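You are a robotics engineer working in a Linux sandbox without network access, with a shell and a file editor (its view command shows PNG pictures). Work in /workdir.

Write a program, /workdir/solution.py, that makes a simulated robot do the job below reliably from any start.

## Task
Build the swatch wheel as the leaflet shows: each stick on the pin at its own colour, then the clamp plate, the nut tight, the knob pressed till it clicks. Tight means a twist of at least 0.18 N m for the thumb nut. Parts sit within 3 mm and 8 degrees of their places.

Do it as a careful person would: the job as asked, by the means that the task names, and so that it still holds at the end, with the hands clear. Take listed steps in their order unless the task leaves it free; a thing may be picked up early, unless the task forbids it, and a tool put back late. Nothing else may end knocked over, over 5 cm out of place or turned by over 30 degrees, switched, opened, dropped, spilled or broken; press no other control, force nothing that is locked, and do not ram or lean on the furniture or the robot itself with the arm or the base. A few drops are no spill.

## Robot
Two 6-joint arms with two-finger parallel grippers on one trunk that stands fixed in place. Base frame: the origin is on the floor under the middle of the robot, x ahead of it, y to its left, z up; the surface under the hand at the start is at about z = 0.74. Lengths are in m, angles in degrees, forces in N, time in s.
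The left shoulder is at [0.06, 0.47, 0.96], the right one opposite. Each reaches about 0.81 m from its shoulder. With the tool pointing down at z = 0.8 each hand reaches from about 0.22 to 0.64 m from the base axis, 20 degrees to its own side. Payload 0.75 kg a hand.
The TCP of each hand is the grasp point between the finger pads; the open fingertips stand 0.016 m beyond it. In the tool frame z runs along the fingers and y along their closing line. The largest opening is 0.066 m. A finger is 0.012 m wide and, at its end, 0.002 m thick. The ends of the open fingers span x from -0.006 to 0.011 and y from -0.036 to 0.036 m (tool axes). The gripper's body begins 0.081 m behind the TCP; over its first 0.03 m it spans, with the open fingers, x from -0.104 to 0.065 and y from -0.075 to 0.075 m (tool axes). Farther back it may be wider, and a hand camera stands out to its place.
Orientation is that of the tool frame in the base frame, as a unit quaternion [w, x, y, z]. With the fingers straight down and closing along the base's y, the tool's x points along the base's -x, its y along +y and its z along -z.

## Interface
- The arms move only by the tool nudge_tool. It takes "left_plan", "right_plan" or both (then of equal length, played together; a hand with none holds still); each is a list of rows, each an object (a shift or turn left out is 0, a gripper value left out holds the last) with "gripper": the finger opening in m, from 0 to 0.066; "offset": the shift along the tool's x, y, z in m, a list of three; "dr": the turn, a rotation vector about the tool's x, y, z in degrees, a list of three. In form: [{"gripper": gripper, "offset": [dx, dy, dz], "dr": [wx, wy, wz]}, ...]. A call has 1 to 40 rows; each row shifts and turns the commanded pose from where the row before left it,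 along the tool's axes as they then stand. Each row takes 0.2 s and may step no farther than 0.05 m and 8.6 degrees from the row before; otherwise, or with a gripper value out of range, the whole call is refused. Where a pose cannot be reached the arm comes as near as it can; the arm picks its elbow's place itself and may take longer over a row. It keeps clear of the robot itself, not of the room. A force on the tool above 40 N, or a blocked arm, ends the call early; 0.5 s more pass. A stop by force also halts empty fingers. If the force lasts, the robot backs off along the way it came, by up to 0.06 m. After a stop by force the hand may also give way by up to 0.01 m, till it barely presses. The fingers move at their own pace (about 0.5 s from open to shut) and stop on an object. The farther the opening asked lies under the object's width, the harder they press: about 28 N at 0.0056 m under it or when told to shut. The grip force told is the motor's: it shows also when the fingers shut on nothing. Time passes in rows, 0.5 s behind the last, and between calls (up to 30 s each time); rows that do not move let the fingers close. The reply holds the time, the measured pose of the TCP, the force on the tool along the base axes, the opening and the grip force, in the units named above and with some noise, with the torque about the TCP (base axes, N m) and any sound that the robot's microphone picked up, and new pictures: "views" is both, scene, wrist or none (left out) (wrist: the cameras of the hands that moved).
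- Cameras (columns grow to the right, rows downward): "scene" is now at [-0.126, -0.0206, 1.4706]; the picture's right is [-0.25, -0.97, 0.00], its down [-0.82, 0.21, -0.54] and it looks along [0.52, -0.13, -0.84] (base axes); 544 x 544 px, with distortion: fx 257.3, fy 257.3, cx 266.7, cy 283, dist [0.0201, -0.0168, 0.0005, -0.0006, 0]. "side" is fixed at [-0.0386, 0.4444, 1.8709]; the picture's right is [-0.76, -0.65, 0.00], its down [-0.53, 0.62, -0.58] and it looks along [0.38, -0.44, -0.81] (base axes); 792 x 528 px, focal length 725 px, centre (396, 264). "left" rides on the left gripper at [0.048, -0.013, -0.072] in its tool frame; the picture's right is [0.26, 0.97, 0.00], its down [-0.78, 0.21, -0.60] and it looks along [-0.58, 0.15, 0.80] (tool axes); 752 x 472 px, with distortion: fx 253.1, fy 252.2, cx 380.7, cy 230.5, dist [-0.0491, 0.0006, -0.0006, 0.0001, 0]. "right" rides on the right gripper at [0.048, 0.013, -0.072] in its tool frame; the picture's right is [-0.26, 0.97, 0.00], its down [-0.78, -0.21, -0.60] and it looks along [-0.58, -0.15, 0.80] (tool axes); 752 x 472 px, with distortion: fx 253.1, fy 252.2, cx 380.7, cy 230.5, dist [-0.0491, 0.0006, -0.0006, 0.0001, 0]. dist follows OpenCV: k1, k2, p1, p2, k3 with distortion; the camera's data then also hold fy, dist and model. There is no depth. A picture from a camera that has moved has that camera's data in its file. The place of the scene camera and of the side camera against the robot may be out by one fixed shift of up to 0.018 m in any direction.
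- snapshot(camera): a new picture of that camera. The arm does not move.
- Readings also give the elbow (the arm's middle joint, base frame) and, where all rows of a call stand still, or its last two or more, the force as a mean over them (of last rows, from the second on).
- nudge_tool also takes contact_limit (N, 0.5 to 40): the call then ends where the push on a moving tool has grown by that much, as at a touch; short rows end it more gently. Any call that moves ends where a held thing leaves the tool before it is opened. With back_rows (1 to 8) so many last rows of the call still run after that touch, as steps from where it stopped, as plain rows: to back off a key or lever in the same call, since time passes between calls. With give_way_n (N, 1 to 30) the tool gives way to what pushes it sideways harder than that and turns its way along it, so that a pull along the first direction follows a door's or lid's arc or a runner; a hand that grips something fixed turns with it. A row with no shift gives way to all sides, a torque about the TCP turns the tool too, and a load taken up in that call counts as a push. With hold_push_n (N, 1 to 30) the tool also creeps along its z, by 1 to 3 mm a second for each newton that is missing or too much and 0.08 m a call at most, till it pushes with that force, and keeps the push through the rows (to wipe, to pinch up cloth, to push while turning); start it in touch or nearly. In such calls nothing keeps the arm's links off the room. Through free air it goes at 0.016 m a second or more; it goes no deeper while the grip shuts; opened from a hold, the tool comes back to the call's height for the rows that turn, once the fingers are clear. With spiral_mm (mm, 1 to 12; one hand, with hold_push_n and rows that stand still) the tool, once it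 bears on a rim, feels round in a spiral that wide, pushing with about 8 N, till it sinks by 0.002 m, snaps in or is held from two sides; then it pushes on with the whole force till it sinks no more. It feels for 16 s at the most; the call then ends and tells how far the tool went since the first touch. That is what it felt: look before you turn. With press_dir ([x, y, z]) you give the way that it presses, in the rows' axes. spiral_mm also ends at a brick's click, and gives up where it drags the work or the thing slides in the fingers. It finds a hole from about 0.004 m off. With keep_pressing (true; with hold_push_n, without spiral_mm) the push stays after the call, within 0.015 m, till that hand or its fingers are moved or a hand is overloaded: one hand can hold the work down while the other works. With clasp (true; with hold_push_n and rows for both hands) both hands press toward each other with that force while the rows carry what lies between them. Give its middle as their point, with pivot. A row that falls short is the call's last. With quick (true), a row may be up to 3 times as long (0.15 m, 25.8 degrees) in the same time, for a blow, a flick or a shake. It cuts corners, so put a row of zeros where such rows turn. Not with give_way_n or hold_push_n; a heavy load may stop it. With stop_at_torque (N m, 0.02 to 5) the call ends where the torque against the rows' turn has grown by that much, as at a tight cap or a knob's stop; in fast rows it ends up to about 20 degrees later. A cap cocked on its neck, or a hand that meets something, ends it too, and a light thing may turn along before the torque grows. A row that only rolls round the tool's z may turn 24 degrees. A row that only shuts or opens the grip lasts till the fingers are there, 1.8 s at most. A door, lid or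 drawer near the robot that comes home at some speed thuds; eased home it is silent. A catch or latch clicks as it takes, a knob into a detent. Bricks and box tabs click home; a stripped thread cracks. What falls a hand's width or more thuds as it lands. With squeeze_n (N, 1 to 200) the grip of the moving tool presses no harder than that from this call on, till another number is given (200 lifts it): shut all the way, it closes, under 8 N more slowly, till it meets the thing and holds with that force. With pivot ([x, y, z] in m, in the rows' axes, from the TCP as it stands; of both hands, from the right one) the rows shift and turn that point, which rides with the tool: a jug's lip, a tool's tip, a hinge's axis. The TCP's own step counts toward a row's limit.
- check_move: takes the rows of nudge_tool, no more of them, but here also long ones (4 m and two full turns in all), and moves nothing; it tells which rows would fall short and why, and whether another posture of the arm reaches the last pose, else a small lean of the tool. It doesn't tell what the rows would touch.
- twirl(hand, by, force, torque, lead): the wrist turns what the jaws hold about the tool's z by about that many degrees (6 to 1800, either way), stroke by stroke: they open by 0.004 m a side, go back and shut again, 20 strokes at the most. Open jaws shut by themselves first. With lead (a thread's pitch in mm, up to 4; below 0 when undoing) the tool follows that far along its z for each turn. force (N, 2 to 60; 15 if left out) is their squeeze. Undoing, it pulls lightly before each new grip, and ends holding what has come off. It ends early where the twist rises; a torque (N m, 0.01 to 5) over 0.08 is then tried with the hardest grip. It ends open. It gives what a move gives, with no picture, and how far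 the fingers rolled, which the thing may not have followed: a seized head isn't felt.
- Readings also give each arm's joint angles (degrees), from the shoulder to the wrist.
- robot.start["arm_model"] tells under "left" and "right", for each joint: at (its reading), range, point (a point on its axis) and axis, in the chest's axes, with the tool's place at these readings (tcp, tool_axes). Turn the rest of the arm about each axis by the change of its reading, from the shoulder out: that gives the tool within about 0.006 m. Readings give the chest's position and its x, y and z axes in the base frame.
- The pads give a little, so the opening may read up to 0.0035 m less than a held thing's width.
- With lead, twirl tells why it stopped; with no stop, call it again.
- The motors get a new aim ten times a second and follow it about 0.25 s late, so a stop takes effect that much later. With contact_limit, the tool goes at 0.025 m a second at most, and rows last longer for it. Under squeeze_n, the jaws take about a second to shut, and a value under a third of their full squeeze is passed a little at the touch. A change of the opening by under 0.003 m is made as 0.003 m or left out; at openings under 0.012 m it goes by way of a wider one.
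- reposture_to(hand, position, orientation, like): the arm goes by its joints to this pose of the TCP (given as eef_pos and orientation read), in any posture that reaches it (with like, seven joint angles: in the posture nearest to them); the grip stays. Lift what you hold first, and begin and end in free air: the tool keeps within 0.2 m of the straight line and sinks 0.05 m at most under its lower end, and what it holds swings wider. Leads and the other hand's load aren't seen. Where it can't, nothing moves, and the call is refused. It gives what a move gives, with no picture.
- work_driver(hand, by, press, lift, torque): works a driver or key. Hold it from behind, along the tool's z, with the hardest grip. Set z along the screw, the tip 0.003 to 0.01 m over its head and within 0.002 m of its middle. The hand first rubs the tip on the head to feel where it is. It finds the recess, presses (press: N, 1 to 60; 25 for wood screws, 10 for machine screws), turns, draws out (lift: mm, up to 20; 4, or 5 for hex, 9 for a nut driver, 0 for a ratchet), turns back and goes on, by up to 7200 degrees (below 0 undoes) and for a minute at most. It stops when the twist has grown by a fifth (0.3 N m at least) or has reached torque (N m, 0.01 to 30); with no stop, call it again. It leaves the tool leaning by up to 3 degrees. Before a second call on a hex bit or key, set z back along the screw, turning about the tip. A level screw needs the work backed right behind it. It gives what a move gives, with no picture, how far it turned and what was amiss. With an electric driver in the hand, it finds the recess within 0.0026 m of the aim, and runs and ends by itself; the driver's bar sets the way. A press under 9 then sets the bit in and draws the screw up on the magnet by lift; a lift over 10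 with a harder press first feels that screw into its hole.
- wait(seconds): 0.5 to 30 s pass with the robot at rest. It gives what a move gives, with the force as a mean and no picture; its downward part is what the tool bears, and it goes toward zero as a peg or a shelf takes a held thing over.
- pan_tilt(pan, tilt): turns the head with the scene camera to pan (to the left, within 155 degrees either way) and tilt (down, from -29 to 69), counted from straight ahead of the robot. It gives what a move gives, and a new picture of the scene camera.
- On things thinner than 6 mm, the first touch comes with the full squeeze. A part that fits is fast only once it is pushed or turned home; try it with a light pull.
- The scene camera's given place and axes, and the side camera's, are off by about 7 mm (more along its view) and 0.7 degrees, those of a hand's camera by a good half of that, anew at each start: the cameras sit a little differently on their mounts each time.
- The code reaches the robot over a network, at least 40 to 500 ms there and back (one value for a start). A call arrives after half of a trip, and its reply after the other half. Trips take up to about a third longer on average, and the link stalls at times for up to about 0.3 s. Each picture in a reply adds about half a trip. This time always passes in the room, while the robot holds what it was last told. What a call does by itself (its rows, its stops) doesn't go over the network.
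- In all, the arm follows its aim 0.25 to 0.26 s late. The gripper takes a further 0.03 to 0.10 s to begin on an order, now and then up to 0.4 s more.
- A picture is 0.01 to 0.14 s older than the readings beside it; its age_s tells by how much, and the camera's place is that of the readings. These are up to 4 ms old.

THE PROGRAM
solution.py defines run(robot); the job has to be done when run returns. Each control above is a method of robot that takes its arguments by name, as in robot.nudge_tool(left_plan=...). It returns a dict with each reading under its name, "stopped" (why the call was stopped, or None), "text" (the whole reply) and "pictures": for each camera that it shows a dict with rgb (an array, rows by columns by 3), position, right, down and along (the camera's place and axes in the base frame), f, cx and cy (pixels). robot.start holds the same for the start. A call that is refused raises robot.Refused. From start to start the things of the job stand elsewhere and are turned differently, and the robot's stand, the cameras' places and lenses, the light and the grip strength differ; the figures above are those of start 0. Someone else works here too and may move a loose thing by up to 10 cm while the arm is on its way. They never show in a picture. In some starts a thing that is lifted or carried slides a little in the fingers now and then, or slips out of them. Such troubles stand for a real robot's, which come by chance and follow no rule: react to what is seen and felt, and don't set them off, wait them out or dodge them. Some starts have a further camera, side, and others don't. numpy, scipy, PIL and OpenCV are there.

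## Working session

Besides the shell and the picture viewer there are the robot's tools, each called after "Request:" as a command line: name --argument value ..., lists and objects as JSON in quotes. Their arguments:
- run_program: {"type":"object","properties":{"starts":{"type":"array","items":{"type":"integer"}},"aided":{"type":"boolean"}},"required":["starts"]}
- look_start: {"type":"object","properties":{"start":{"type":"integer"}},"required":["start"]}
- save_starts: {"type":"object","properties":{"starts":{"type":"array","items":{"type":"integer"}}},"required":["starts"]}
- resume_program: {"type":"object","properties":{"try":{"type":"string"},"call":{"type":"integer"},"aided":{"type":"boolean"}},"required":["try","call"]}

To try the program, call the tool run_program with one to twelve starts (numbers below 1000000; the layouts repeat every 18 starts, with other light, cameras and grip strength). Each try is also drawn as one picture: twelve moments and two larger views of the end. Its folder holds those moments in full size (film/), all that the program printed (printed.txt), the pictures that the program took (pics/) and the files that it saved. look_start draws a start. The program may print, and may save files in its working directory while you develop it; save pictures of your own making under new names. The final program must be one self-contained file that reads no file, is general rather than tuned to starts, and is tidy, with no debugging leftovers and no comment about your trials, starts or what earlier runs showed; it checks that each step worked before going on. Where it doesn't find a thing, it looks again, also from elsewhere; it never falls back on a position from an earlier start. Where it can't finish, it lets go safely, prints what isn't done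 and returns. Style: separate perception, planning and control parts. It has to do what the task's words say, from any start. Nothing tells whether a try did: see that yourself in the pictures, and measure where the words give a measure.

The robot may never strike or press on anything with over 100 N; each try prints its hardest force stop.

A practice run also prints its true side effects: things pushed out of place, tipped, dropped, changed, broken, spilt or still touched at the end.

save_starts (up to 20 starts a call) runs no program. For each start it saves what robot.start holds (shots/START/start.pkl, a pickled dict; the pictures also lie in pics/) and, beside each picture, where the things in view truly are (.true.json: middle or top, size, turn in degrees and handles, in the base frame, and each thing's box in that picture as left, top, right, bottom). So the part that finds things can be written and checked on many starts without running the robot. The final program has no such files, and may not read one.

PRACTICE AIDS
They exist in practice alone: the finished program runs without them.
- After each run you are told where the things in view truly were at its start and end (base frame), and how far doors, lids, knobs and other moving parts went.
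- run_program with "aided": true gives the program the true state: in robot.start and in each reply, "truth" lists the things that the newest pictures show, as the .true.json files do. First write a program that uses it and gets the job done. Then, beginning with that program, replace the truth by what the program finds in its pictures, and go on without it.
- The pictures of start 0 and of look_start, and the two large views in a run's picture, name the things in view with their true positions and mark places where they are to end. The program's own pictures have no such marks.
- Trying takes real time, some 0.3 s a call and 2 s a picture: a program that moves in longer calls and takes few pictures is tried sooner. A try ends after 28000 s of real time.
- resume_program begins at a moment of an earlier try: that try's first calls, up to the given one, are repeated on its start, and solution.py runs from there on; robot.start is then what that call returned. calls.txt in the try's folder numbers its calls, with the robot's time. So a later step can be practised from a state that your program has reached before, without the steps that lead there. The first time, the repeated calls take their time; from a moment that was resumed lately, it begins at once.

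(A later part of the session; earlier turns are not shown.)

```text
  [629 1186] l 7 [388.  245.9 885.2] e [-0.1 -1.1 -0.6  0.3  0.3 -0.1] q [ 26  11 113  21  49 -44] F [0.0, 0.6, -7.3] g 8.3 23 tw -0.02 stops so far: 3, the hardest at 56 N
  [630 1188] l repost [352.5 459.3 900.2] e None q [  1  -4 127   1  56   2] F [8.8, -0.4, -2.5] g 8.3 23 tw -0.00 stops so far: 3, the hardest at 56 N
Not done: the pink stick is not fitted; the brown stick is not fitted; the black stick is not fitted; the clamp plate is not fitted; the thumb nut is not fitted; the gem knob is not fitted; the nut is not tight; the knob has not clicked
cpu 151

start 48: the program ran to its end; ended at 1099 s after 599 calls; force stops 0; side effects: none; picture: runs/026_start48/film.png
truly, at the start (base frame, m): swatch wheel base middle [0.57, -0.039, 0.784], turned 162.0 degrees; swatch stick middle [0.506, -0.27, 0.759], turned -179.0 degrees; swatch stick middle [0.495, 0.293, 0.759], turned -177.0 degrees; swatch stick middle [0.504, -0.2, 0.759], turned -179.0 degrees; swatch stick middle [0.499, 0.223, 0.759], turned -177.0 degrees; swatch stick middle [0.507, -0.34, 0.759], turned -179.0 degrees; swatch stick middle [0.493, 0.328, 0.759], turned -177.0 degrees; swatch stick middle [0.505, -0.235, 0.759], turned -179.0 degrees; swatch stick middle [0.501, 0.188, 0.759], turned -177.0 degrees; swatch stick middle [0.506, -0.305, 0.759], turned -179.0 degrees; swatch stick middle [0.497, 0.258, 0.759], turned -177.0 degrees; clamp plate middle [0.613, 0.29, 0.756], turned 98.0 degrees; thumb nut middle [0.614, -0.207, 0.752], turned 21.0 degrees; gem knob middle [0.578, -0.276, 0.758], turned 7.0 degrees; right swatch board middle [0.555, -0.269, 0.748], turned -89.0 degrees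; left swatch board middle [0.546, 0.261, 0.748], turned -87.0 degrees
truly, at the end (base frame, m): swatch wheel base middle [0.308, -0.009, 0.784], turned 125.0 degrees; swatch stick middle [0.251, -0.048, 0.786], turned -145.0 degrees; swatch stick middle [0.238, -0.007, 0.786], turned 179.0 degrees; swatch stick middle [0.253, 0.033, 0.786], turned 143.0 degrees; swatch stick middle [0.289, 0.058, 0.786], turned 107.0 degrees; swatch stick middle [0.331, 0.057, 0.786], turned 71.0 degrees; swatch stick middle [0.364, 0.031, 0.786], turned 35.0 degrees; swatch stick middle [0.377, -0.01, 0.786], turned -2.0 degrees; swatch stick middle [0.363, -0.051, 0.786], turned -37.0 degrees; swatch stick middle [0.327, -0.075, 0.786], turned -73.0 degrees; swatch stick middle [0.285, -0.074, 0.786], turned -109.0 degrees; clamp plate middle [0.308, -0.009, 0.797], turned 44.0 degrees; thumb nut middle [0.308, -0.009, 0.812], turned -5.0 degrees; gem knob middle [0.308, -0.009, 0.833], turned 57.0 degrees; right swatch board middle [0.555, -0.269, 0.748], turned -89.0 degrees; left swatch board middle [0.546, 0.261, 0.748], turned -87.0 degrees
.0 25 tw -0.02
  [592 1088] r 2 [310.3   0.6 863.6] e [ 0.2  0.1  0.7  0.1 -0.9  0.4] q [62 40 67 -1 71  0] F [6.0, 7.7, 16.2] g 0.0 25 tw -0.00
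  [593 1089] r 2 [310.3   1.1 863.5] e [ 0.2  0.5  0.7  0.1 -0.9  0.5] q [62 40 67 -1 71  0] F [3.5, 7.3, 19.1] g 0.0 25 tw 0.05
  [594 1090] r 2 [310.    0.8 862.8] e [ 0.2  0.8  0.8  0.1 -1.1  0.4] q [62 40 68 -1 70  0] F [3.0, 4.7, 21.1] g 0.0 25 tw 0.07 heard: snap
  [595 1092] r 2 [309.9   0.5 862.8] e [ 0.  -1.4 -0.5  0.2  0.1 -0.1] q [62 40 68 -1 70  0] F [-1.5, -2.9, -1.5] g 0.0 26 tw 0.03
  [596 1093] r 4 [309.3   0.8 884.5] e [ 0.  -3.  -0.6 -0.   0.2 -0.2] q [62 39 66 -1 74  0] F [-1.1, -2.9, -6.9] g 0.0 25 tw -0.05
  [597 1095] r 1 [310.1   1.2 887.9] e [ 0.  -2.7 -0.5  0.   0.1 -0.1] q [62 38 66 -1 74  0] F [4.7, 10.0, -2.2] g 66.0 0 tw 0.02
# recover
  [598 1096] r 1 [310.2   1.2 887.9] e [ 0.  -2.7 -0.5  0.   0.1 -0.1] q [62 38 66 -1 74  0] F [5.6, 9.4, -1.2] g 66.0 0 tw 0.01
  [599 1098] r repost [ 351.3 -460.   900.3] e None q [  2  -5 129  -1  54   2] F [10.7, 1.6, -0.7] g 66.0 0 tw 0.03
The swatch wheel is built.
cpu 104

start 49: the program ran to its end; ended at 1027 s after 575 calls; force stops 0; side effects: none; picture: runs/026_start49/film.png
truly, at the start (base frame, m): swatch wheel base middle [0.577, -0.063, 0.784], turned -27.0 degrees; swatch stick middle [0.495, -0.31, 0.759], turned -180.0 degrees; swatch stick middle [0.496, 0.245, 0.759], turned -180.0 degrees; swatch stick middle [0.495, -0.24, 0.759], turned -180.0 degrees; swatch stick middle [0.496, 0.175, 0.759], turned -180.0 degrees; swatch stick middle [0.495, -0.38, 0.759], turned -180.0 degrees; swatch stick middle [0.496, 0.28, 0.759], turned -180.0 degrees; swatch stick middle [0.495, -0.275, 0.759], turned -180.0 degrees; swatch stick middle [0.496, 0.14, 0.759], turned -180.0 degrees; swatch stick middle [0.495, -0.345, 0.759], turned -180.0 degrees; swatch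 stick middle [0.496, 0.21, 0.759], turned -180.0 degrees; clamp plate middle [0.616, 0.164, 0.756], turned -31.0 degrees; thumb nut middle [0.588, -0.294, 0.752], turned -175.0 degrees; gem knob middle [0.57, -0.38, 0.758], turned 77.0 degrees; left swatch board middle [0.545, 0.21, 0.748], turned -90.0 degrees; right swatch board middle [0.545, -0.31, 0.748], turned -90.0 degrees
truly, at the end (base frame, m): swatch wheel base middle [0.303, -0.009, 0.784], turned -56.0 degrees; swatch stick middle [0.359, 0.03, 0.786], turned 34.0 degrees; swatch stick middle [0.372, -0.01, 0.786], turned -1.0 degrees; swatch stick middle [0.358, -0.051, 0.786], turned -38.0 degrees; swatch stick middle [0.322, -0.075, 0.786], turned -73.0 degrees; swatch stick middle [0.279, -0.074, 0.786], turned -110.0 degrees; swatch stick middle [0.245, -0.048, 0.786], turned -146.0 degrees; swatch stick middle [0.234, -0.006, 0.786], turned 178.0 degrees; swatch stick middle [0.247, 0.034, 0.786], turned 143.0 degrees; swatch stick middle [0.283, 0.057, 0.786], turned 106.0 degrees; swatch stick middle [0.326, 0.056, 0.786], turned 70.0 degrees; clamp plate middle [0.302, -0.009, 0.797], turned -75.0 degrees; thumb nut middle [0.303, -0.009, 0.812], turned 179.0 degrees; gem knob middle [0.303, -0.009, 0.833], turned 128.0 degrees; right swatch board middle [0.545, -0.31, 0.748], turned -90.0 degrees; left swatch board middle [0.545, 0.21, 0.748], turned -90.0 degrees
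568 1018] r 2 [305.1 -10.5 843.9] e [ 0.   0.   0.4  0.2 -0.8  0.1] q [62 38 75  0 64  1] F [2.7, 3.7, 13.5] g 22.6 31 tw -0.01
  [569 1019] r 2 [305.4 -10.4 843.2] e [-0.  -1.6 -0.3  0.2  0.  -0.3] q [62 38 75 -1 64  1] F [-1.1, -1.2, -1.4] g 22.6 31 tw 0.00 heard: snap
  [570 1020] r 1 [305.  -11.1 843.3] e [ 0.  -1.5 -0.4  0.1 -0.2 -0.2] q [62 38 75  0 64  1] F [-2.0, -3.4, -1.5] g 32.6 0 tw 0.00
  [571 1022] r 5 [305.1 -11.  876. ] e [-0.  -2.8 -0.8  0.2  0.4 -0.2] q [62 36 73 -1 69  1] F [0.6, -1.8, -6.2] g 32.6 0 tw -0.02
  [572 1023] r 1 [305.1 -10.7 877.1] e [-0.  -2.7 -0.8  0.1  0.4 -0.2] q [62 36 73  0 69  1] F [1.2, 1.4, -4.4] g 65.6 0 tw 0.03
  [573] picture
    find_wheel True -> [306.3  -9.5 783.5] tilt(0.1 0.1) yaw 32.9 s0.89 n181
    height_on_post gem knob -> 0.03882655730790374
# recover
  [574 1025] r 1 [305.1 -10.7 877.1] e [-0.  -2.7 -0.8  0.1  0.4 -0.2] q [62 36 73  0 69  1] F [1.7, 2.3, -4.6] g 65.6 0 tw -0.00
  [575 1027] r repost [ 352.3 -459.1  900.4] e None q [  1  -4 127   0  56   1] F [10.0, 0.6, -0.3] g 65.6 0 tw 0.03
The swatch wheel is built.
cpu 112

start 50: the program ran to its end; ended at 959 s after 604 calls; force stops 0; side effects: none; picture: runs/026_start50/film.png
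truly, at the start (base frame, m): swatch wheel base middle [0.582, 0.059, 0.784], turned -25.0 degrees; swatch stick middle [0.495, -0.16, 0.759], turned 180.0 degrees; swatch stick middle [0.509, 0.403, 0.759], turned -173.0 degrees; swatch stick middle [0.495, -0.09, 0.759], turned 180.0 degrees; swatch stick middle [0.518, 0.333, 0.759], turned -173.0 degrees; swatch stick middle [0.495, -0.23, 0.759], turned 180.0 degrees; swatch stick middle [0.505, 0.438, 0.759], turned -173.0 degrees; swatch stick middle [0.495, -0.125, 0.759], turned 180.0 degrees; swatch stick middle [0.522, 0.299, 0.759], turned -173.0 degrees; swatch stick middle [0.495, -0.195, 0.759], turned 180.0 degrees; swatch stick middle [0.513, 0.368, 0.759], turned -173.0 degrees; clamp plate middle [0.627, 0.385, 0.756], turned -27.0 degrees; thumb nut middle [0.573, -0.105, 0.752], turned -14.0 degrees; gem knob middle [0.627, -0.295, 0.752], turned 3.0 degrees; right swatch board middle [0.545, -0.16, 0.748], turned -90.0 degrees; left swatch board middle [0.563, 0.374, 0.748], turned -83.0 degrees
truly, at the end (base frame, m): swatch wheel base middle [0.303, -0.005, 0.784], turned -42.0 degrees; swatch stick middle [0.349, 0.047, 0.786], turned 48.0 degrees; swatch stick middle [0.37, 0.01, 0.786], turned 12.0 degrees; swatch stick middle [0.366, -0.033, 0.786], turned -25.0 degrees; swatch stick middle [0.337, -0.065, 0.786], turned -60.0 degrees; swatch stick middle [0.295, -0.073, 0.786], turned -96.0 degrees; swatch stick middle [0.256, -0.055, 0.786], turned -133.0 degrees; swatch stick middle [0.234, -0.018, 0.786], turned -168.0 degrees; swatch stick middle [0.24, 0.024, 0.786], turned 156.0 degrees; swatch stick middle [0.268, 0.056, 0.786], turned 119.0 degrees; swatch stick middle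 [0.31, 0.065, 0.786], turned 85.0 degrees; clamp plate middle [0.302, -0.004, 0.797], turned -98.0 degrees; thumb nut middle [0.303, -0.005, 0.812], turned -50.0 degrees; gem knob middle [0.303, -0.005, 0.833], turned 49.0 degrees; left swatch board middle [0.563, 0.374, 0.748], turned -83.0 degrees; right swatch board middle [0.547, -0.163, 0.748], turned -91.0 degrees
 3.8, 4.5] g 0.0 25 tw 0.03
  [597 949] r 2 [305.1   1.5 865.1] e [ 0.1 -0.5  0.4  0.2 -0.3 -0. ] q [60 39 68  6 73  0] F [1.9, 2.7, 4.5] g 0.0 25 tw 0.03
  [598 950] r 2 [305.6   2.5 865.3] e [ 0.2 -0.3  0.9  0.2 -0.9 -0.1] q [60 40 67  6 72  0] F [0.3, 0.7, 8.7] g 0.0 25 tw 0.00
  [599 952] r 2 [305.5   2.2 864.2] e [ 0.1  0.   0.9  0.2 -0.9 -0.1] q [60 39 68  6 72  0] F [4.0, 6.5, 17.3] g 0.0 25 tw -0.00 heard: snap
  [600 953] r 2 [305.3   2.  864.5] e [ 0.  -1.5 -0.2 -0.1 -0.2 -0. ] q [60 39 68  6 72  0] F [-5.6, -8.1, -2.6] g 0.0 25 tw 0.03
  [601 954] r 4 [305.9   1.7 888.4] e [ 0.1 -2.8 -0.6 -0.2  0.   0.5] q [60 38 65  6 76  0] F [1.5, 2.1, -5.5] g 0.0 25 tw 0.05
  [602 956] r 1 [305.9   1.7 889.7] e [ 0.1 -2.6 -0.6 -0.1  0.   0.2] q [60 38 65  6 76  0] F [1.4, 1.8, -4.9] g 65.5 0 tw -0.04
# recover
  [603 956] r 1 [305.9   1.7 889.7] e [ 0.1 -2.6 -0.6 -0.1  0.   0.2] q [60 38 65  6 76  0] F [0.8, 3.0, -5.4] g 65.5 0 tw -0.01
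  [604 958] r repost [ 351.7 -459.2  900.6] e None q [ -3  -5 128   7  56  -3] F [9.9, 0.3, -0.1] g 65.5 0 tw 0.01
The swatch wheel is built.
cpu 118

start 57: the program ran to its end; ended at 839 s after 552 calls; force stops 0; side effects: swatch teal is still touched; picture: runs/026_start57/film.png
truly, at the start (base frame, m): swatch wheel base middle [0.575, -0.034, 0.784], turned -161.0 degrees; swatch stick middle [0.495, -0.26, 0.759], turned 180.0 degrees; swatch stick middle [0.496, 0.295, 0.759], turned 180.0 degrees; swatch stick middle [0.495, -0.19, 0.759], turned 180.0 degrees; swatch stick middle [0.496, 0.225, 0.759], turned 180.0 degrees; swatch stick middle [0.495, -0.33, 0.759], turned 180.0 degrees; swatch stick middle [0.496, 0.33, 0.759], turned 180.0 degrees; swatch stick middle [0.495, -0.225, 0.759], turned 180.0 degrees; swatch stick middle [0.496, 0.19, 0.759], turned 180.0 degrees; swatch stick middle [0.495, -0.295, 0.759], turned 180.0 degrees; swatch stick middle [0.496, 0.26, 0.759], turned 180.0 degrees; clamp plate middle [0.627, 0.213, 0.756], turned 150.0 degrees; thumb nut middle [0.625, -0.202, 0.752], turned 57.0 degrees; gem knob middle [0.534, -0.435, 0.752], turned -95.0 degrees; right swatch board middle [0.545, -0.26, 0.748], turned -90.0 degrees; left swatch board middle [0.545, 0.26, 0.748], turned -90.0 degrees
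truly, at the end (base frame, m): swatch wheel base middle [0.286, -0.008, 0.784], turned -138.0 degrees; swatch stick middle [0.333, -0.06, 0.786], turned -48.0 degrees; swatch stick middle [0.294, -0.077, 0.786], turned -84.0 degrees; swatch stick middle [0.252, -0.068, 0.786], turned -120.0 degrees; swatch stick middle [0.223, -0.036, 0.786], turned -156.0 degrees; swatch stick middle [0.219, 0.006, 0.787], turned 168.0 degrees; swatch stick middle [0.241, 0.044, 0.786], turned 132.0 degrees; swatch stick middle [0.28, 0.061, 0.786], turned 96.0 degrees; swatch stick middle [0.321, 0.052, 0.786], turned 60.0 degrees; swatch stick middle [0.35, 0.02, 0.786], turned 24.0 degrees; swatch stick middle [0.354, -0.023, 0.786], turned -12.0 degrees; clamp plate middle [0.287, -0.008, 0.797], turned 110.0 degrees; thumb nut middle [0.286, -0.008, 0.812], turned 52.0 degrees; gem knob middle [0.534, -0.435, 0.752], turned -95.0 degrees; left swatch board middle [0.545, 0.26, 0.748], turned -90.0 degrees; right swatch board middle [0.545, -0.259, 0.748], turned -90.0 degrees
 -144] F [-2.3, -3.2, -0.6] g 25.1 33 tw 0.13
  [547 832] r 2 [299.1  -1.4 821.7] e [-0.2  0.4  0.4  0.5 -1.   2.3] q [  60   41   73    8   65 -144] F [-3.3, -6.7, 3.8] g 25.1 32 tw 0.06
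  [548 833] r 2 [299.2  -1.3 821.7] e [-0.2  0.7  0.6  0.6 -1.4  2. ] q [  60   41   73    8   65 -144] F [-1.8, -4.9, 7.6] g 25.1 33 tw 0.02
  [549 834] r 2 [309.9  -2.2 821.4] e [ 0.7  0.7  0.5  0.9 -0.1  1.7] q [  59   41   73    8   64 -139] F [8.5, 2.9, 1.3] g 0.0 0 tw -0.01
Stopping: the fingers have lost the nut
# recover
  [550 835] r 4 [310.6  -2.  821.6] e [0. 0. 0. 0. 0. 0.] q [  59   41   73    8   64 -139] F [2.4, 4.1, 1.7] g 0.0 26 tw 0.02 stopped in row 1 (right hand): the held thing left the tool; the commanded pose is now the measured one
  [551 836] r 4 [310.8  -1.  889.2] e [-0.  -0.9 -1.  -0.2  0.2  0.1] q [  59   35   70    8   72 -138] F [2.5, 4.4, -5.1] g 0.0 26 tw -0.00
  [552 839] r repost [ 352.  -459.1  901.4] e None q [ -5  -6 128  10  57  -9] F [8.2, -0.4, -0.8] g 0.0 26 tw 0.07
Not done: the gem knob is not fitted; the nut is not tight; the knob has not clicked
cpu 95

start 58: the program ran to its end; ended at 897 s after 597 calls; force stops 0; side effects: none; picture: runs/026_start58/film.png
truly, at the start (base frame, m): swatch wheel base middle [0.57, -0.015, 0.784], turned -88.0 degrees; swatch stick middle [0.508, -0.256, 0.759], turned -179.0 degrees; swatch stick middle [0.496, 0.295, 0.759], turned 180.0 degrees; swatch stick middle [0.507, -0.186, 0.759], turned -179.0 degrees; swatch stick middle [0.496, 0.225, 0.759], turned 180.0 degrees; swatch stick middle [0.509, -0.326, 0.759], turned -179.0 degrees; swatch stick middle [0.496, 0.33, 0.759], turned 180.0 degrees; swatch stick middle [0.507, -0.221, 0.759], turned -179.0 degrees; swatch stick middle [0.496, 0.19, 0.759], turned 180.0 degrees; swatch stick middle [0.508, -0.291, 0.759], turned -179.0 degrees; swatch stick middle [0.496, 0.26, 0.759], turned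 180.0 degrees; clamp plate middle [0.627, 0.232, 0.756], turned 88.0 degrees; thumb nut middle [0.62, -0.188, 0.752], turned -152.0 degrees; gem knob middle [0.576, -0.41, 0.752], turned -26.0 degrees; right swatch board middle [0.557, -0.256, 0.748], turned -89.0 degrees
truly, at the end (base frame, m): swatch wheel base middle [0.311, -0.001, 0.784], turned -114.0 degrees; swatch stick middle [0.374, -0.03, 0.786], turned -23.0 degrees; swatch stick middle [0.346, -0.062, 0.786], turned -60.0 degrees; swatch stick middle [0.303, -0.07, 0.786], turned -96.0 degrees; swatch stick middle [0.265, -0.053, 0.786], turned -132.0 degrees; swatch stick middle [0.243, -0.016, 0.786], turned -168.0 degrees; swatch stick middle [0.248, 0.026, 0.786], turned 157.0 degrees; swatch stick middle [0.276, 0.058, 0.786], turned 120.0 degrees; swatch stick middle [0.318, 0.068, 0.786], turned 84.0 degrees; swatch stick middle [0.357, 0.05, 0.786], turned 47.0 degrees; swatch stick middle [0.379, 0.013, 0.786], turned 12.0 degrees; clamp plate middle [0.311, -0.002, 0.797], turned 28.0 degrees; thumb nut middle [0.311, -0.001, 0.812], turned -173.0 degrees; gem knob middle [0.311, -0.001, 0.833], turned 29.0 degrees; left swatch board middle [0.545, 0.26, 0.748], turned -90.0 degrees; right swatch board middle [0.557, -0.256, 0.748], turned -89.0 degrees
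4.3, 9.3] g 0.0 22 tw 0.05
  [590 889] r 2 [311.   -0.3 862.8] e [ 0.2  0.2  0.5  0.3 -0.7  0.2] q [62 42 63  0 74  0] F [4.1, 5.3, 16.4] g 0.0 21 tw 0.04
  [591 890] r 2 [311.    0.2 862.7] e [ 0.1  0.6  0.4  0.4 -0.6  0.1] q [62 42 64  0 73  0] F [3.5, 5.9, 18.0] g 0.0 21 tw 0.02
  [592 891] r 2 [310.8   0.2 862.3] e [ 0.1  0.8  0.9  0.3 -1.1  0.2] q [62 42 64  0 73  0] F [3.2, 4.1, 20.7] g 0.0 21 tw 0.01 heard: snap
  [593 892] r 2 [311.9   1.8 867.6] e [ 0.1 -1.6  0.8  0.1 -1.1 -0. ] q [62 42 63  0 74  0] F [-1.1, -1.6, -1.1] g 0.0 22 tw 0.02
  [594 893] r 4 [311.8   2.5 890.6] e [ 0.  -2.8 -0.8 -0.   0.4 -0. ] q [62 41 61  0 77  0] F [-0.1, 1.4, -4.2] g 0.0 21 tw -0.02
  [595 894] r 1 [311.7   2.6 891.8] e [ 0.  -2.7 -0.6 -0.   0.3 -0.1] q [62 41 61  0 77  0] F [3.0, 8.3, -2.7] g 65.6 0 tw 0.01
# recover
  [596 895] r 1 [311.7   2.6 891.8] e [ 0.  -2.7 -0.6 -0.   0.3 -0.1] q [62 41 61  0 77  0] F [3.0, 6.9, -3.3] g 65.6 0 tw -0.00
  [597 897] r repost [ 352.  -459.6  900. ] e None q [  3  -4 127   0  56   3] F [8.5, 0.6, -1.0] g 65.6 0 tw 0.03
The swatch wheel is built.
cpu 93
```

```bash
cd /workdir && grep -c "" runs/026*/printed.txt >/dev/null; for r in runs/026*; do echo "== $r"; grep -h "Trying again\|Stopping\|out of reach" $r/printed.txt | sort | uniq -c; done; cat dev/n1.py; python3 dev/n1.py 026
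```

```text
== runs/026_start23
      1 Trying again: the fingers have lost the nut
== runs/026_start28
      1 Stopping: the fingers have lost the nut
      2 Trying again: the fingers have lost the nut
      1 Trying again: the wheel has moved
== runs/026_start35
      1 Trying again: the fingers have lost the nut
== runs/026_start39
      1 Trying again: the orange stick does not go onto its pin
      1 Trying again: the orange stick has slipped out
      2 Trying again: the orange stick is not on its pin
      1 Trying again: the pink stick does not go onto its pin
      1 Trying again: the pink stick has slipped out
== runs/026_start42
      1 Trying again: a place is out of reach
      1 Trying again: the black stick is not where it was
      2 Trying again: the fingers have lost the nut
      1 Trying again: the wheel has moved
== runs/026_start45
      3 Trying again: the brown stick is not on its pin
      1 Trying again: the fingers have lost the nut
      1 Trying again: the wheel has moved
== runs/026_start47
      1 Stopping: the pink stick does not go onto its pin
      1 Trying again: a place is out of reach
      1 Trying again: stopped in row 5 (left hand): the force on the tool passed its limit at 56 N (the readings are from after the stop); the commanded pose is now the measured one
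      1 Trying again: stopped in row 6 (left hand): the force on the tool passed its limit at 50 N (the readings are from after the stop); the commanded pose is now the measured one
      2 Trying again: the pink stick does not go onto its pin
      2 Trying again: the pink stick is not on its pin
== runs/026_start48
      1 Trying again: the fingers have lost the nut
      1 Trying again: the yellow stick is not on its pin
== runs/026_start49
      1 Trying again: the fingers have lost the nut
      1 Trying again: the pink stick is not where it was
      1 Trying again: the wheel has moved
== runs/026_start50
      1 Trying again: the fingers have lost the nut
      1 Trying again: the fingers have missed the nut
      1 Trying again: the wheel has moved
== runs/026_start57
      1 Stopping: the fingers have lost the nut
      3 Trying again: the fingers have lost the nut
== runs/026_start58
      1 Trying again: the fingers have lost the nut
      1 Trying again: the wheel has moved
import pickle,numpy as np,glob,re,sys
for run in sum((sorted(glob.glob('runs/'+a+'*')) for a in sys.argv[1:]),[]):
    txt=open(run+'/printed.txt').read().split('\n')
    if not any('draw_nut_tight' in l for l in txt): continue
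    L={e['n']:e for e in pickle.load(open(run+'/log.pkl','rb'))}
    i=[k for k,l in enumerate(txt) if 'draw_nut_tight' in l][0]; n0=int(re.search(r'\[(\d+)',txt[i+1])[1]); j=i+1
    while txt[j].startswith('  [') and 'picture' not in txt[j]: j+=1
    n1=int(re.search(r'\[(\d+)',txt[j-1])[1]); out=[]; rel0=None
    for n in range(n0-3,n1-2):
        e=L[n]; T={t['name']:t for t in e['r'].get('truth',[])}; s=e['side']
        tw=-np.dot(e['r'][s+'_ft_torque'],e['reading'][:3,2]); a=''
        if 'thumb nut' in T and 'swatch wheel base' in T:
            w,r=T['swatch wheel base']['yaw'],T['thumb nut']['yaw']-T['swatch wheel base']['yaw']
            if rel0 is None: rel0,w0=r,w
            a='%d/%d'%((rel0-r+180)%360-180,(w0-w+180)%360-180)
        out.append('%s%.2f(%.0f)%s'%('|' if n==n0 else '',tw,e['r'][s+'_force'][2],a))
    print(run[5:],' '.join(out[:22]))
026_start23 0.04(1)0/0 0.12(-3)0/2 0.31(-5)3/2 |0.22(-3)3/2 0.20(-2)4/2 0.17(2)4/2 0.17(5)5/2 0.18(9)5/2 0.33(7)6/4 0.43(10)9/4 0.43(9)12/4 0.03(-5)13/4
026_start28 0.10(-0)0/0 0.05(-2)0/0 0.28(-0)1/2 |0.22(-0)1/2 0.16(3)2/2 0.20(2)3/2 0.19(1)3/2 0.16(2)3/2
026_start35 -0.00(-8)0/0 0.07(-8)0/3 0.15(-5)0/7 |0.15(-5)0/7 0.10(1)0/7 0.15(-1)1/7 0.13(1)1/7 0.14(7)1/7 0.20(3)3/9 0.13(5)4/9 0.30(6)5/11 0.28(5)9/11 0.17(6)10/11 0.33(7)12/12 0.44(6)16/12 0.02(-10)16/12
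026_start39 -0.10(4)0/0 -0.03(-2)0/0 0.18(-1)3/0 |0.10(2)3/0 0.04(4)3/0 0.09(5)3/0 0.23(-1)3/3 0.16(6)3/3 0.28(7)7/3 0.28(8)11/3 0.25(2)13/5 0.17(7)13/5 0.21(2)16/6 0.14(3)16/6 0.19(7)17/6 0.28(7)18/8 0.29(7)20/9 0.35(9)24/9 0.39(4)27/9 -0.01(-12)27/10
026_start42 -0.11(-4)0/0 -0.03(-6)0/0 0.20(-5)1/2 |0.09(-5)1/2 0.06(-2)2/2 0.08(5)2/2 0.20(2)4/3 0.09(5)4/3 0.13(8)4/4 0.21(4)7/4 0.09(6)8/4 0.26(5)10/5 0.27(6)14/5 0.27(4)16/6 0.12(9)17/6 0.27(6)18/7 0.36(5)20/7 0.13(4)22/7 0.09(8)27/7 0.16(4)30/7 0.16(3)34/7 0.15(4)39/7
026_start45 0.11(0)0/0 0.15(-1)3/0 0.18(-4)7/0 |0.07(0)7/0 0.08(3)7/0 0.09(3)7/0 0.09(3)7/0 -0.01(4)6/1 0.08(7)6/1 0.18(0)10/1
026_start48 -0.22(1)0/0 -0.04(-1)0/0 0.24(-5)2/0 |0.19(-4)2/0 0.09(-2)2/0 0.07(6)2/0 0.20(4)4/0 0.13(7)5/0 0.25(3)7/1 0.22(6)8/1 0.29(6)11/1 0.32(6)15/1 0.40(4)18/1 -0.06(-8)18/1
026_start49 -0.14(1)0/0 -0.10(-6)0/0 0.21(-5)2/0 |0.08(-1)2/0 0.09(2)2/0 0.06(10)2/0 0.22(10)5/0 0.18(5)9/0 0.24(6)13/0 0.23(4)17/0 0.17(4)17/0 0.08(8)17/0 0.25(9)20/0 0.28(13)22/1 0.28(13)25/1 0.36(12)29/1 0.36(6)33/1 -0.10(-4)33/1
026_start50 -0.29(2)0/0 -0.19(4)-2/0 0.28(-1)-1/0 |0.13(4)-1/0 0.11(8)-1/0 0.28(5)1/0 0.33(8)4/0 0.27(4)8/0 0.17(4)8/0 0.19(13)8/0 0.42(6)10/0 -0.11(-4)11/0
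026_start57 -0.29(-1)0/0 -0.18(-1)0/0 0.22(-1)0/0 |0.13(3)0/0 0.08(7)0/0 0.26(2)1/0 0.22(10)1/0 0.32(7)2/0 0.29(5)3/0 0.25(11)3/0 0.33(4)4/0
026_start58 -0.03(-9)0/0 0.07(-10)0/3 0.20(-5)4/3 |0.11(-3)4/3 0.10(1)4/3 0.07(9)4/3 0.21(9)5/4 0.18(8)9/4 0.24(7)12/4 0.21(8)15/4 0.29(4)19/4 0.16(10)20/4 0.29(9)22/4 0.34(4)25/4 0.19(5)26/4 0.31(6)29/5 0.33(4)32/5 0.05(-4)32/5
```

```bash
cd /workdir && cat src/e_arm.py
```

```text
# ======================================================================================
# Control: one arm with its hand and camera
# ======================================================================================

class Mishap(Exception):
    """A step went wrong in a way that another attempt may mend."""


class Refusal(Mishap):
    """The robot did not take a call, and nothing moved."""


class Arm:
    """Moves are given as true tool poses.

    The joints stick within a dead band, so each command leads its goal by what the joints
    trail in that direction. The readings are off by some millimetres and turned by a few
    degrees; that offset and that skew are measured from what the camera sees.
    """

    TRAIL = np.array([[-0.1, -2.6, -0.7, -0.2, -0.2, -0.25], [0.1, -0.45, 0.0, 0.25, 0.15, 0.25]])
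    DRIFT = np.array([0.15, 0.9, 0.4, 0.3, 0.3, 0.3])
    RUN_UP = np.array([0.6, 0.9, 1.3, 0.9, -1.6, 1.2])

    def __init__(self, robot, side):
        self.robot, self.side, self.sign = robot, side, 1 if side == "left" else -1
        self.held, self.hold, self.heard_click = None, None, False
        self.kin = Kinematics(robot.start, side)
        self.offset, self.skew, self.levelled_at = np.zeros(3), np.zeros(3), None
        self.gain, self.trail = 1.0, self.TRAIL.copy()
        self._read(robot.start)
        self.aim = self.reading
        self.mount = inverse(self.reading) @ camera_pose(robot.start["pictures"][side])

    # ---- Readings

    def _read(self, reply):
        self.reading = quaternion_pose(reply[self.side + "_eef_pos"], reply[self.side + "_orientation"])
        angles = np.array(reply[self.side + "_joint angles"])[self.kin.JOINTS]
        q = self.kin.solve(self.reading, angles)
        self.q = q if q is not None and np.abs(q - angles).max() < 3 else angles
        self.gap = reply[self.side + "_finger_gap"]
        self.squeeze = reply[self.side + "_grasp_force"]
        self.push = -np.dot(reply[self.side + "_force"], self.reading[:3, 2])
        self.twist = -np.dot(reply[self.side + "_ft_torque"], self.reading[:3, 2])

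    def _skew_at(self, position):
        return rot([0, 0, self.kin.bearing(position)]) @ self.skew

    @property
    def pose(self):
        return displaced(self.reading, self.offset, self._skew_at(self.reading[:3, 3]))

    def as_read(self, t):
        return displaced(t, -self.offset, -self._skew_at(t[:3, 3] - self.offset))

    @property
    def skew_doubt(self):
        """The skew holds only about the posture in which it was measured."""
        change = np.inf if self.levelled_at is None else norm((self.q - self.levelled_at)[1:5])
        return min(0.2 + (change / 35) ** 2, 5.0)

    def level_by(self, fit):
        """Corrects the skew by a thing that is known to stand level, and gives that thing's pose anew."""
        in_tool = inverse(self.pose) @ fit.pose
        self.skew += rot([0, 0, -self.kin.bearing(self.reading[:3, 3])]) @ rotvec(righting(fit.pose[:3, 2]))
        if fit.count >= 120 and fit.support > 0.7:
            self.levelled_at = self.q
        t = self.pose @ in_tool
        return flat(t[:3, 3], heading(t[:3, 0]))

    def align(self, tool, seen, true):
        """Corrects the readings by a thing that was seen from a tool pose, and whose true pose is given."""
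        yaw = UP * difference(true, seen)[1]
        self.skew += yaw
        self.offset += true[:3, 3] - apply(displaced(tool, 0, yaw) @ inverse(tool), seen[:3, 3])

    def room(self, t):
        return self.kin.room(self.as_read(t))

    def call(self, name, **arguments):
        try:
            reply = getattr(self.robot, name)(**arguments)
        except self.robot.Refused as refusal:
            raise Refusal(f"{name} was refused: {refusal}") from None
        if self.side + "_eef_pos" in reply:
            self._read(reply)
        if reply["stopped"] or "out of reach" in reply["text"]:
            self.aim = self.reading
        self.heard_click |= any(sound in str(reply.get("heard")) for sound in ("snap", "click"))
        return reply

    def picture(self):
        return self.call("snapshot", camera=self.side)["pictures"][self.side]

    def look(self):
        t = self.pose
        view = View(self.picture(), t @ self.mount, self.gain)
        return view.behind(*(apply(t, solid) for solid in finger_solids(self.gap)))

    def as_now(self, view):
        """The latest view, placed by the skew as it has been corrected since."""
        return view.placed(self.pose @ self.mount)

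    # ---- Moves

    def _joints_for(self, t):
        q = self.kin.posture(self.as_read(t))
        if q is None or (q < self.kin.range[:, 0]).any() or (q > self.kin.range[:, 1]).any():
            raise Mishap("a place is out of reach")
        return q

    def _line(self, start, end, step):
        """Postures that take the tool straight from one posture to another."""
        a, b = self.kin.forward(start), self.kin.forward(end)
        rolled = self.kin.forward(np.r_[end[:5], start[5]])
        swing = abs(end[5] - start[5]) + norm(difference(rolled, a)[1])
        count = int(np.ceil(max(norm(b[:3, 3] - a[:3, 3]) / step, swing / 8.0, 1)))
        path = []
        for share in np.arange(1, count) / count:
            q = start + share * (end - start)
            straight = self.kin.solve(pose(self.kin.forward(q)[:3, :3], a[:3, 3] + share * (b - a)[:3, 3]), q)
            path.append(q if straight is None else straight)
        return path + [end]

    def _rows(self, commands):
        rows = []
        for command in commands:
            move, rotation = difference(command, self.aim)
            count = int(np.ceil(max(norm(move) / 0.049, norm(rotation) / 8.5, 1)))
            for _ in range(count):
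                before, self.aim = self.aim, displaced(self.aim, move / count, rotation / count)
                step = inverse(before) @ self.aim
                rows.append({"offset": step[:3, 3].tolist(), "dr": rotvec(step).tolist()})
        return rows

    def send(self, rows, **options):
        for first in range(0, len(rows), 40):
            reply = self.call("nudge_tool", **{self.side + "_plan": rows[first:first + 40]}, **options)
            if reply["stopped"]:
                raise Mishap(reply["stopped"])
        return reply

    def _drive(self, path, gap=None):
        """Runs through postures; where a joint turns about, its slack is taken up first."""
        q, commands = self.q, []
        commanded = self.kin.solve(self.aim, q)
        lead = self.trail.mean(0) if commanded is None else commanded - q
        for goal in path:
            step = goal - q
            needed = np.where(np.abs(step) > 0.03, np.where(step > 0, self.trail[1], self.trail[0]), lead)
            if not commands and np.abs(needed - lead).max() > 0.5:
                commands.append(q + lead + 0.85 * (needed - lead))
            q, lead = goal, needed
            commands.append(q + lead)
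        limits = self.kin.range + [0.05, -0.05]
        rows = self._rows([self.kin.forward(np.clip(c, limits[:, 0], limits[:, 1])) for c in commands])
        if gap is not None:
            rows[0]["gripper"] = gap
        return self.send(rows + [{}])

    def _path(self, targets, step):
        path = [self.q]
        for target in targets:
            path += self._line(path[-1], self._joints_for(target), step)
        return path[1:]

    def move(self, *targets, step=0.04, gap=None):
        """Goes straight from target to target."""
        return self._drive(self._path(targets, step), gap)

    def nudge(self, move, step=0.004, **options):
        """Shifts the command as it stands, so that the joints stay loaded as they are."""
        count = int(np.ceil(norm(move) / step))
        return self.send(self._rows([displaced(self.aim, move * k / count) for k in range(1, count + 1)]) + [{}],
                         **options)

    def lower(self, target, point=(0, 0, 0), push=5 * MM):
        """Comes down the last of the way in steps, and tells how far short it stayed; push limits the pressing."""
        allowed = self.miss(target, point)[2] + push
        for share in (0.7, 1.0, 1.0):
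            height = self.miss(target, point)[2]
            step = min(max(share * height, height - 3 * MM), allowed)
            if height < MM or step < 0.5 * MM:
                break
            self.nudge(-UP * step)
            allowed -= step
        return self.miss(target, point)[2]

    def feel_down(self, target, point):
        """Comes down in short steps to a height, or till it touches lightly."""
        free, height = max(self.push, 2.5), self.miss(target, point)[2]
        for _ in range(10):
            self.nudge(-UP * 1.8 * MM)
            before, height = height, self.miss(target, point)[2]
            if height < 0.5 * MM or (before - height < MM and self.push > free + 2.5):
                break

    def relax(self):
        """Takes the command back to where the arm is, so that it barely presses."""
        self.send(self._rows([self.kin.forward(self.q + self.trail.mean(0))]) + [{}])

    def press(self, point, most, shove=0.0):
        """Pushes a point of the tool down harder step by step, till a click is heard or a force is reached.

        If it has not clicked by then, a shove follows; the stop on force is its normal end.
        """
        start = self.pose
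        with suppress(Mishap):
            for _ in range(14):
                if self.heard_click or self.push > most:
                    break
                self.nudge(-UP * 4 * MM - 0.5 * self.miss(start, point) * [1, 1, 0], step=0.005)
            if shove and not self.heard_click:
                self.nudge(-UP * shove, step=shove / 2)
        self.relax()

    def roll(self, angle, **options):
        """Turns the wrist alone, clockwise as seen from above; tells whether it went all the way."""
        aim, start, count = self.aim, self.q[5], int(np.ceil(max(abs(angle), 1) / 24))
        self.aim = aim @ turn(z=angle)
        rows = [{"dr": [0, 0, angle / count]}] * count + [{}]
        stopped = self.call("nudge_tool", **{self.side + "_plan": rows}, **options)["stopped"]
        if stopped:
            self.send(self._rows([aim @ turn(z=self.q[5] - start)]))
        return not stopped

    def rise(self, height):
        self.move(raised(self.pose, height), step=0.015)

    def fly(self, target):
        """Goes up to the travel height, and over to above the target."""
        move, rotation = difference(target, self.pose)
        if norm(move[:2]) < 0.025 and norm(rotation) < 12 and self.pose[2, 3] > target[2, 3] - 0.01:
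            return
        if self.pose[2, 3] < TRAVEL_HEIGHT - 0.01:
            self.move(raised(self.pose, min(0.03, TRAVEL_HEIGHT - self.pose[2, 3])), overhead(self, self.pose))
        self.swing(overhead(self, target))

    def swing(self, target):
        """Goes by the joints through free air; this also makes the commanded pose known exactly."""
        q = self._joints_for(target)
        command = self.kin.forward(q + self.trail[(q > self.q).astype(int), np.arange(6)])
        x, y, z, w = Rotation.from_matrix(command[:3, :3]).as_quat()
        try:
            reply = self.call("reposture_to", hand=self.side, position=command[:3, 3].tolist(),
                              orientation=[w, x, y, z], like=np.insert(q, 2, 0.0).tolist())
        except Refusal:
            self.move(target)
            return
        if reply["stopped"]:
            raise Mishap(reply["stopped"])
        self.aim = command

    def arrive(self, target, via=(), gap=None, step=0.04):
        """Comes to a pose with each joint from its own fixed side, which makes the end repeatable."""
        goal = self._joints_for(target)
        start = goal - self.RUN_UP
        start[5] = np.clip(start[5], *self.kin.range[5])
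        path = self._path(via, step)
        path += self._line(path[-1] if path else self.q, start - 0.2 * self.RUN_UP * [1, 1, 1, 1, 1, 0], step)
        self._drive(path + [start, start + 0.4 * self.RUN_UP, start + 0.75 * self.RUN_UP, goal], gap)
        used = (self.RUN_UP > 0).astype(int), np.arange(6)
        change = self.trail[used] - self.TRAIL[used] + 0.3 * np.clip(goal - self.q, -0.6, 0.6)
        self.trail[used] = self.TRAIL[used] + np.clip(change, -self.DRIFT, self.DRIFT)

    def miss(self, target, point=(0, 0, 0)):
        """How far a point of the tool is from where it would be at the target."""
        return apply(self.pose, point) - apply(target, point)

    def settle(self, target, within, point=(0, 0, 0), tries=5, **options):
        """Arrives again and again, till a point of the tool is that near its place sideways."""
        for _ in range(tries):
            self.arrive(target, **options)
            options = {}
            miss = self.miss(target, point)
            if norm(miss[:2]) < within and abs(miss[2]) < within + MM:
                break

    # ---- Fingers

    def open(self, gap):
        self.held = None
        for _ in range(4):
            self.send([{"gripper": gap}])
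            if abs(self.gap - gap) < 2 * MM:
                return
        raise Mishap("the fingers do not open")

    def close(self):
        self.send([{"gripper": 0.0}], squeeze_n=200)
        for _ in range(3):
            if self.squeeze < 10:
                self.send([{}])

    def ease_grip(self):
        self.send([{}], squeeze_n=5)

    def grips(self, width):
        return -4.5 * MM < self.gap - width < 2.5 * MM and self.squeeze > 10
```

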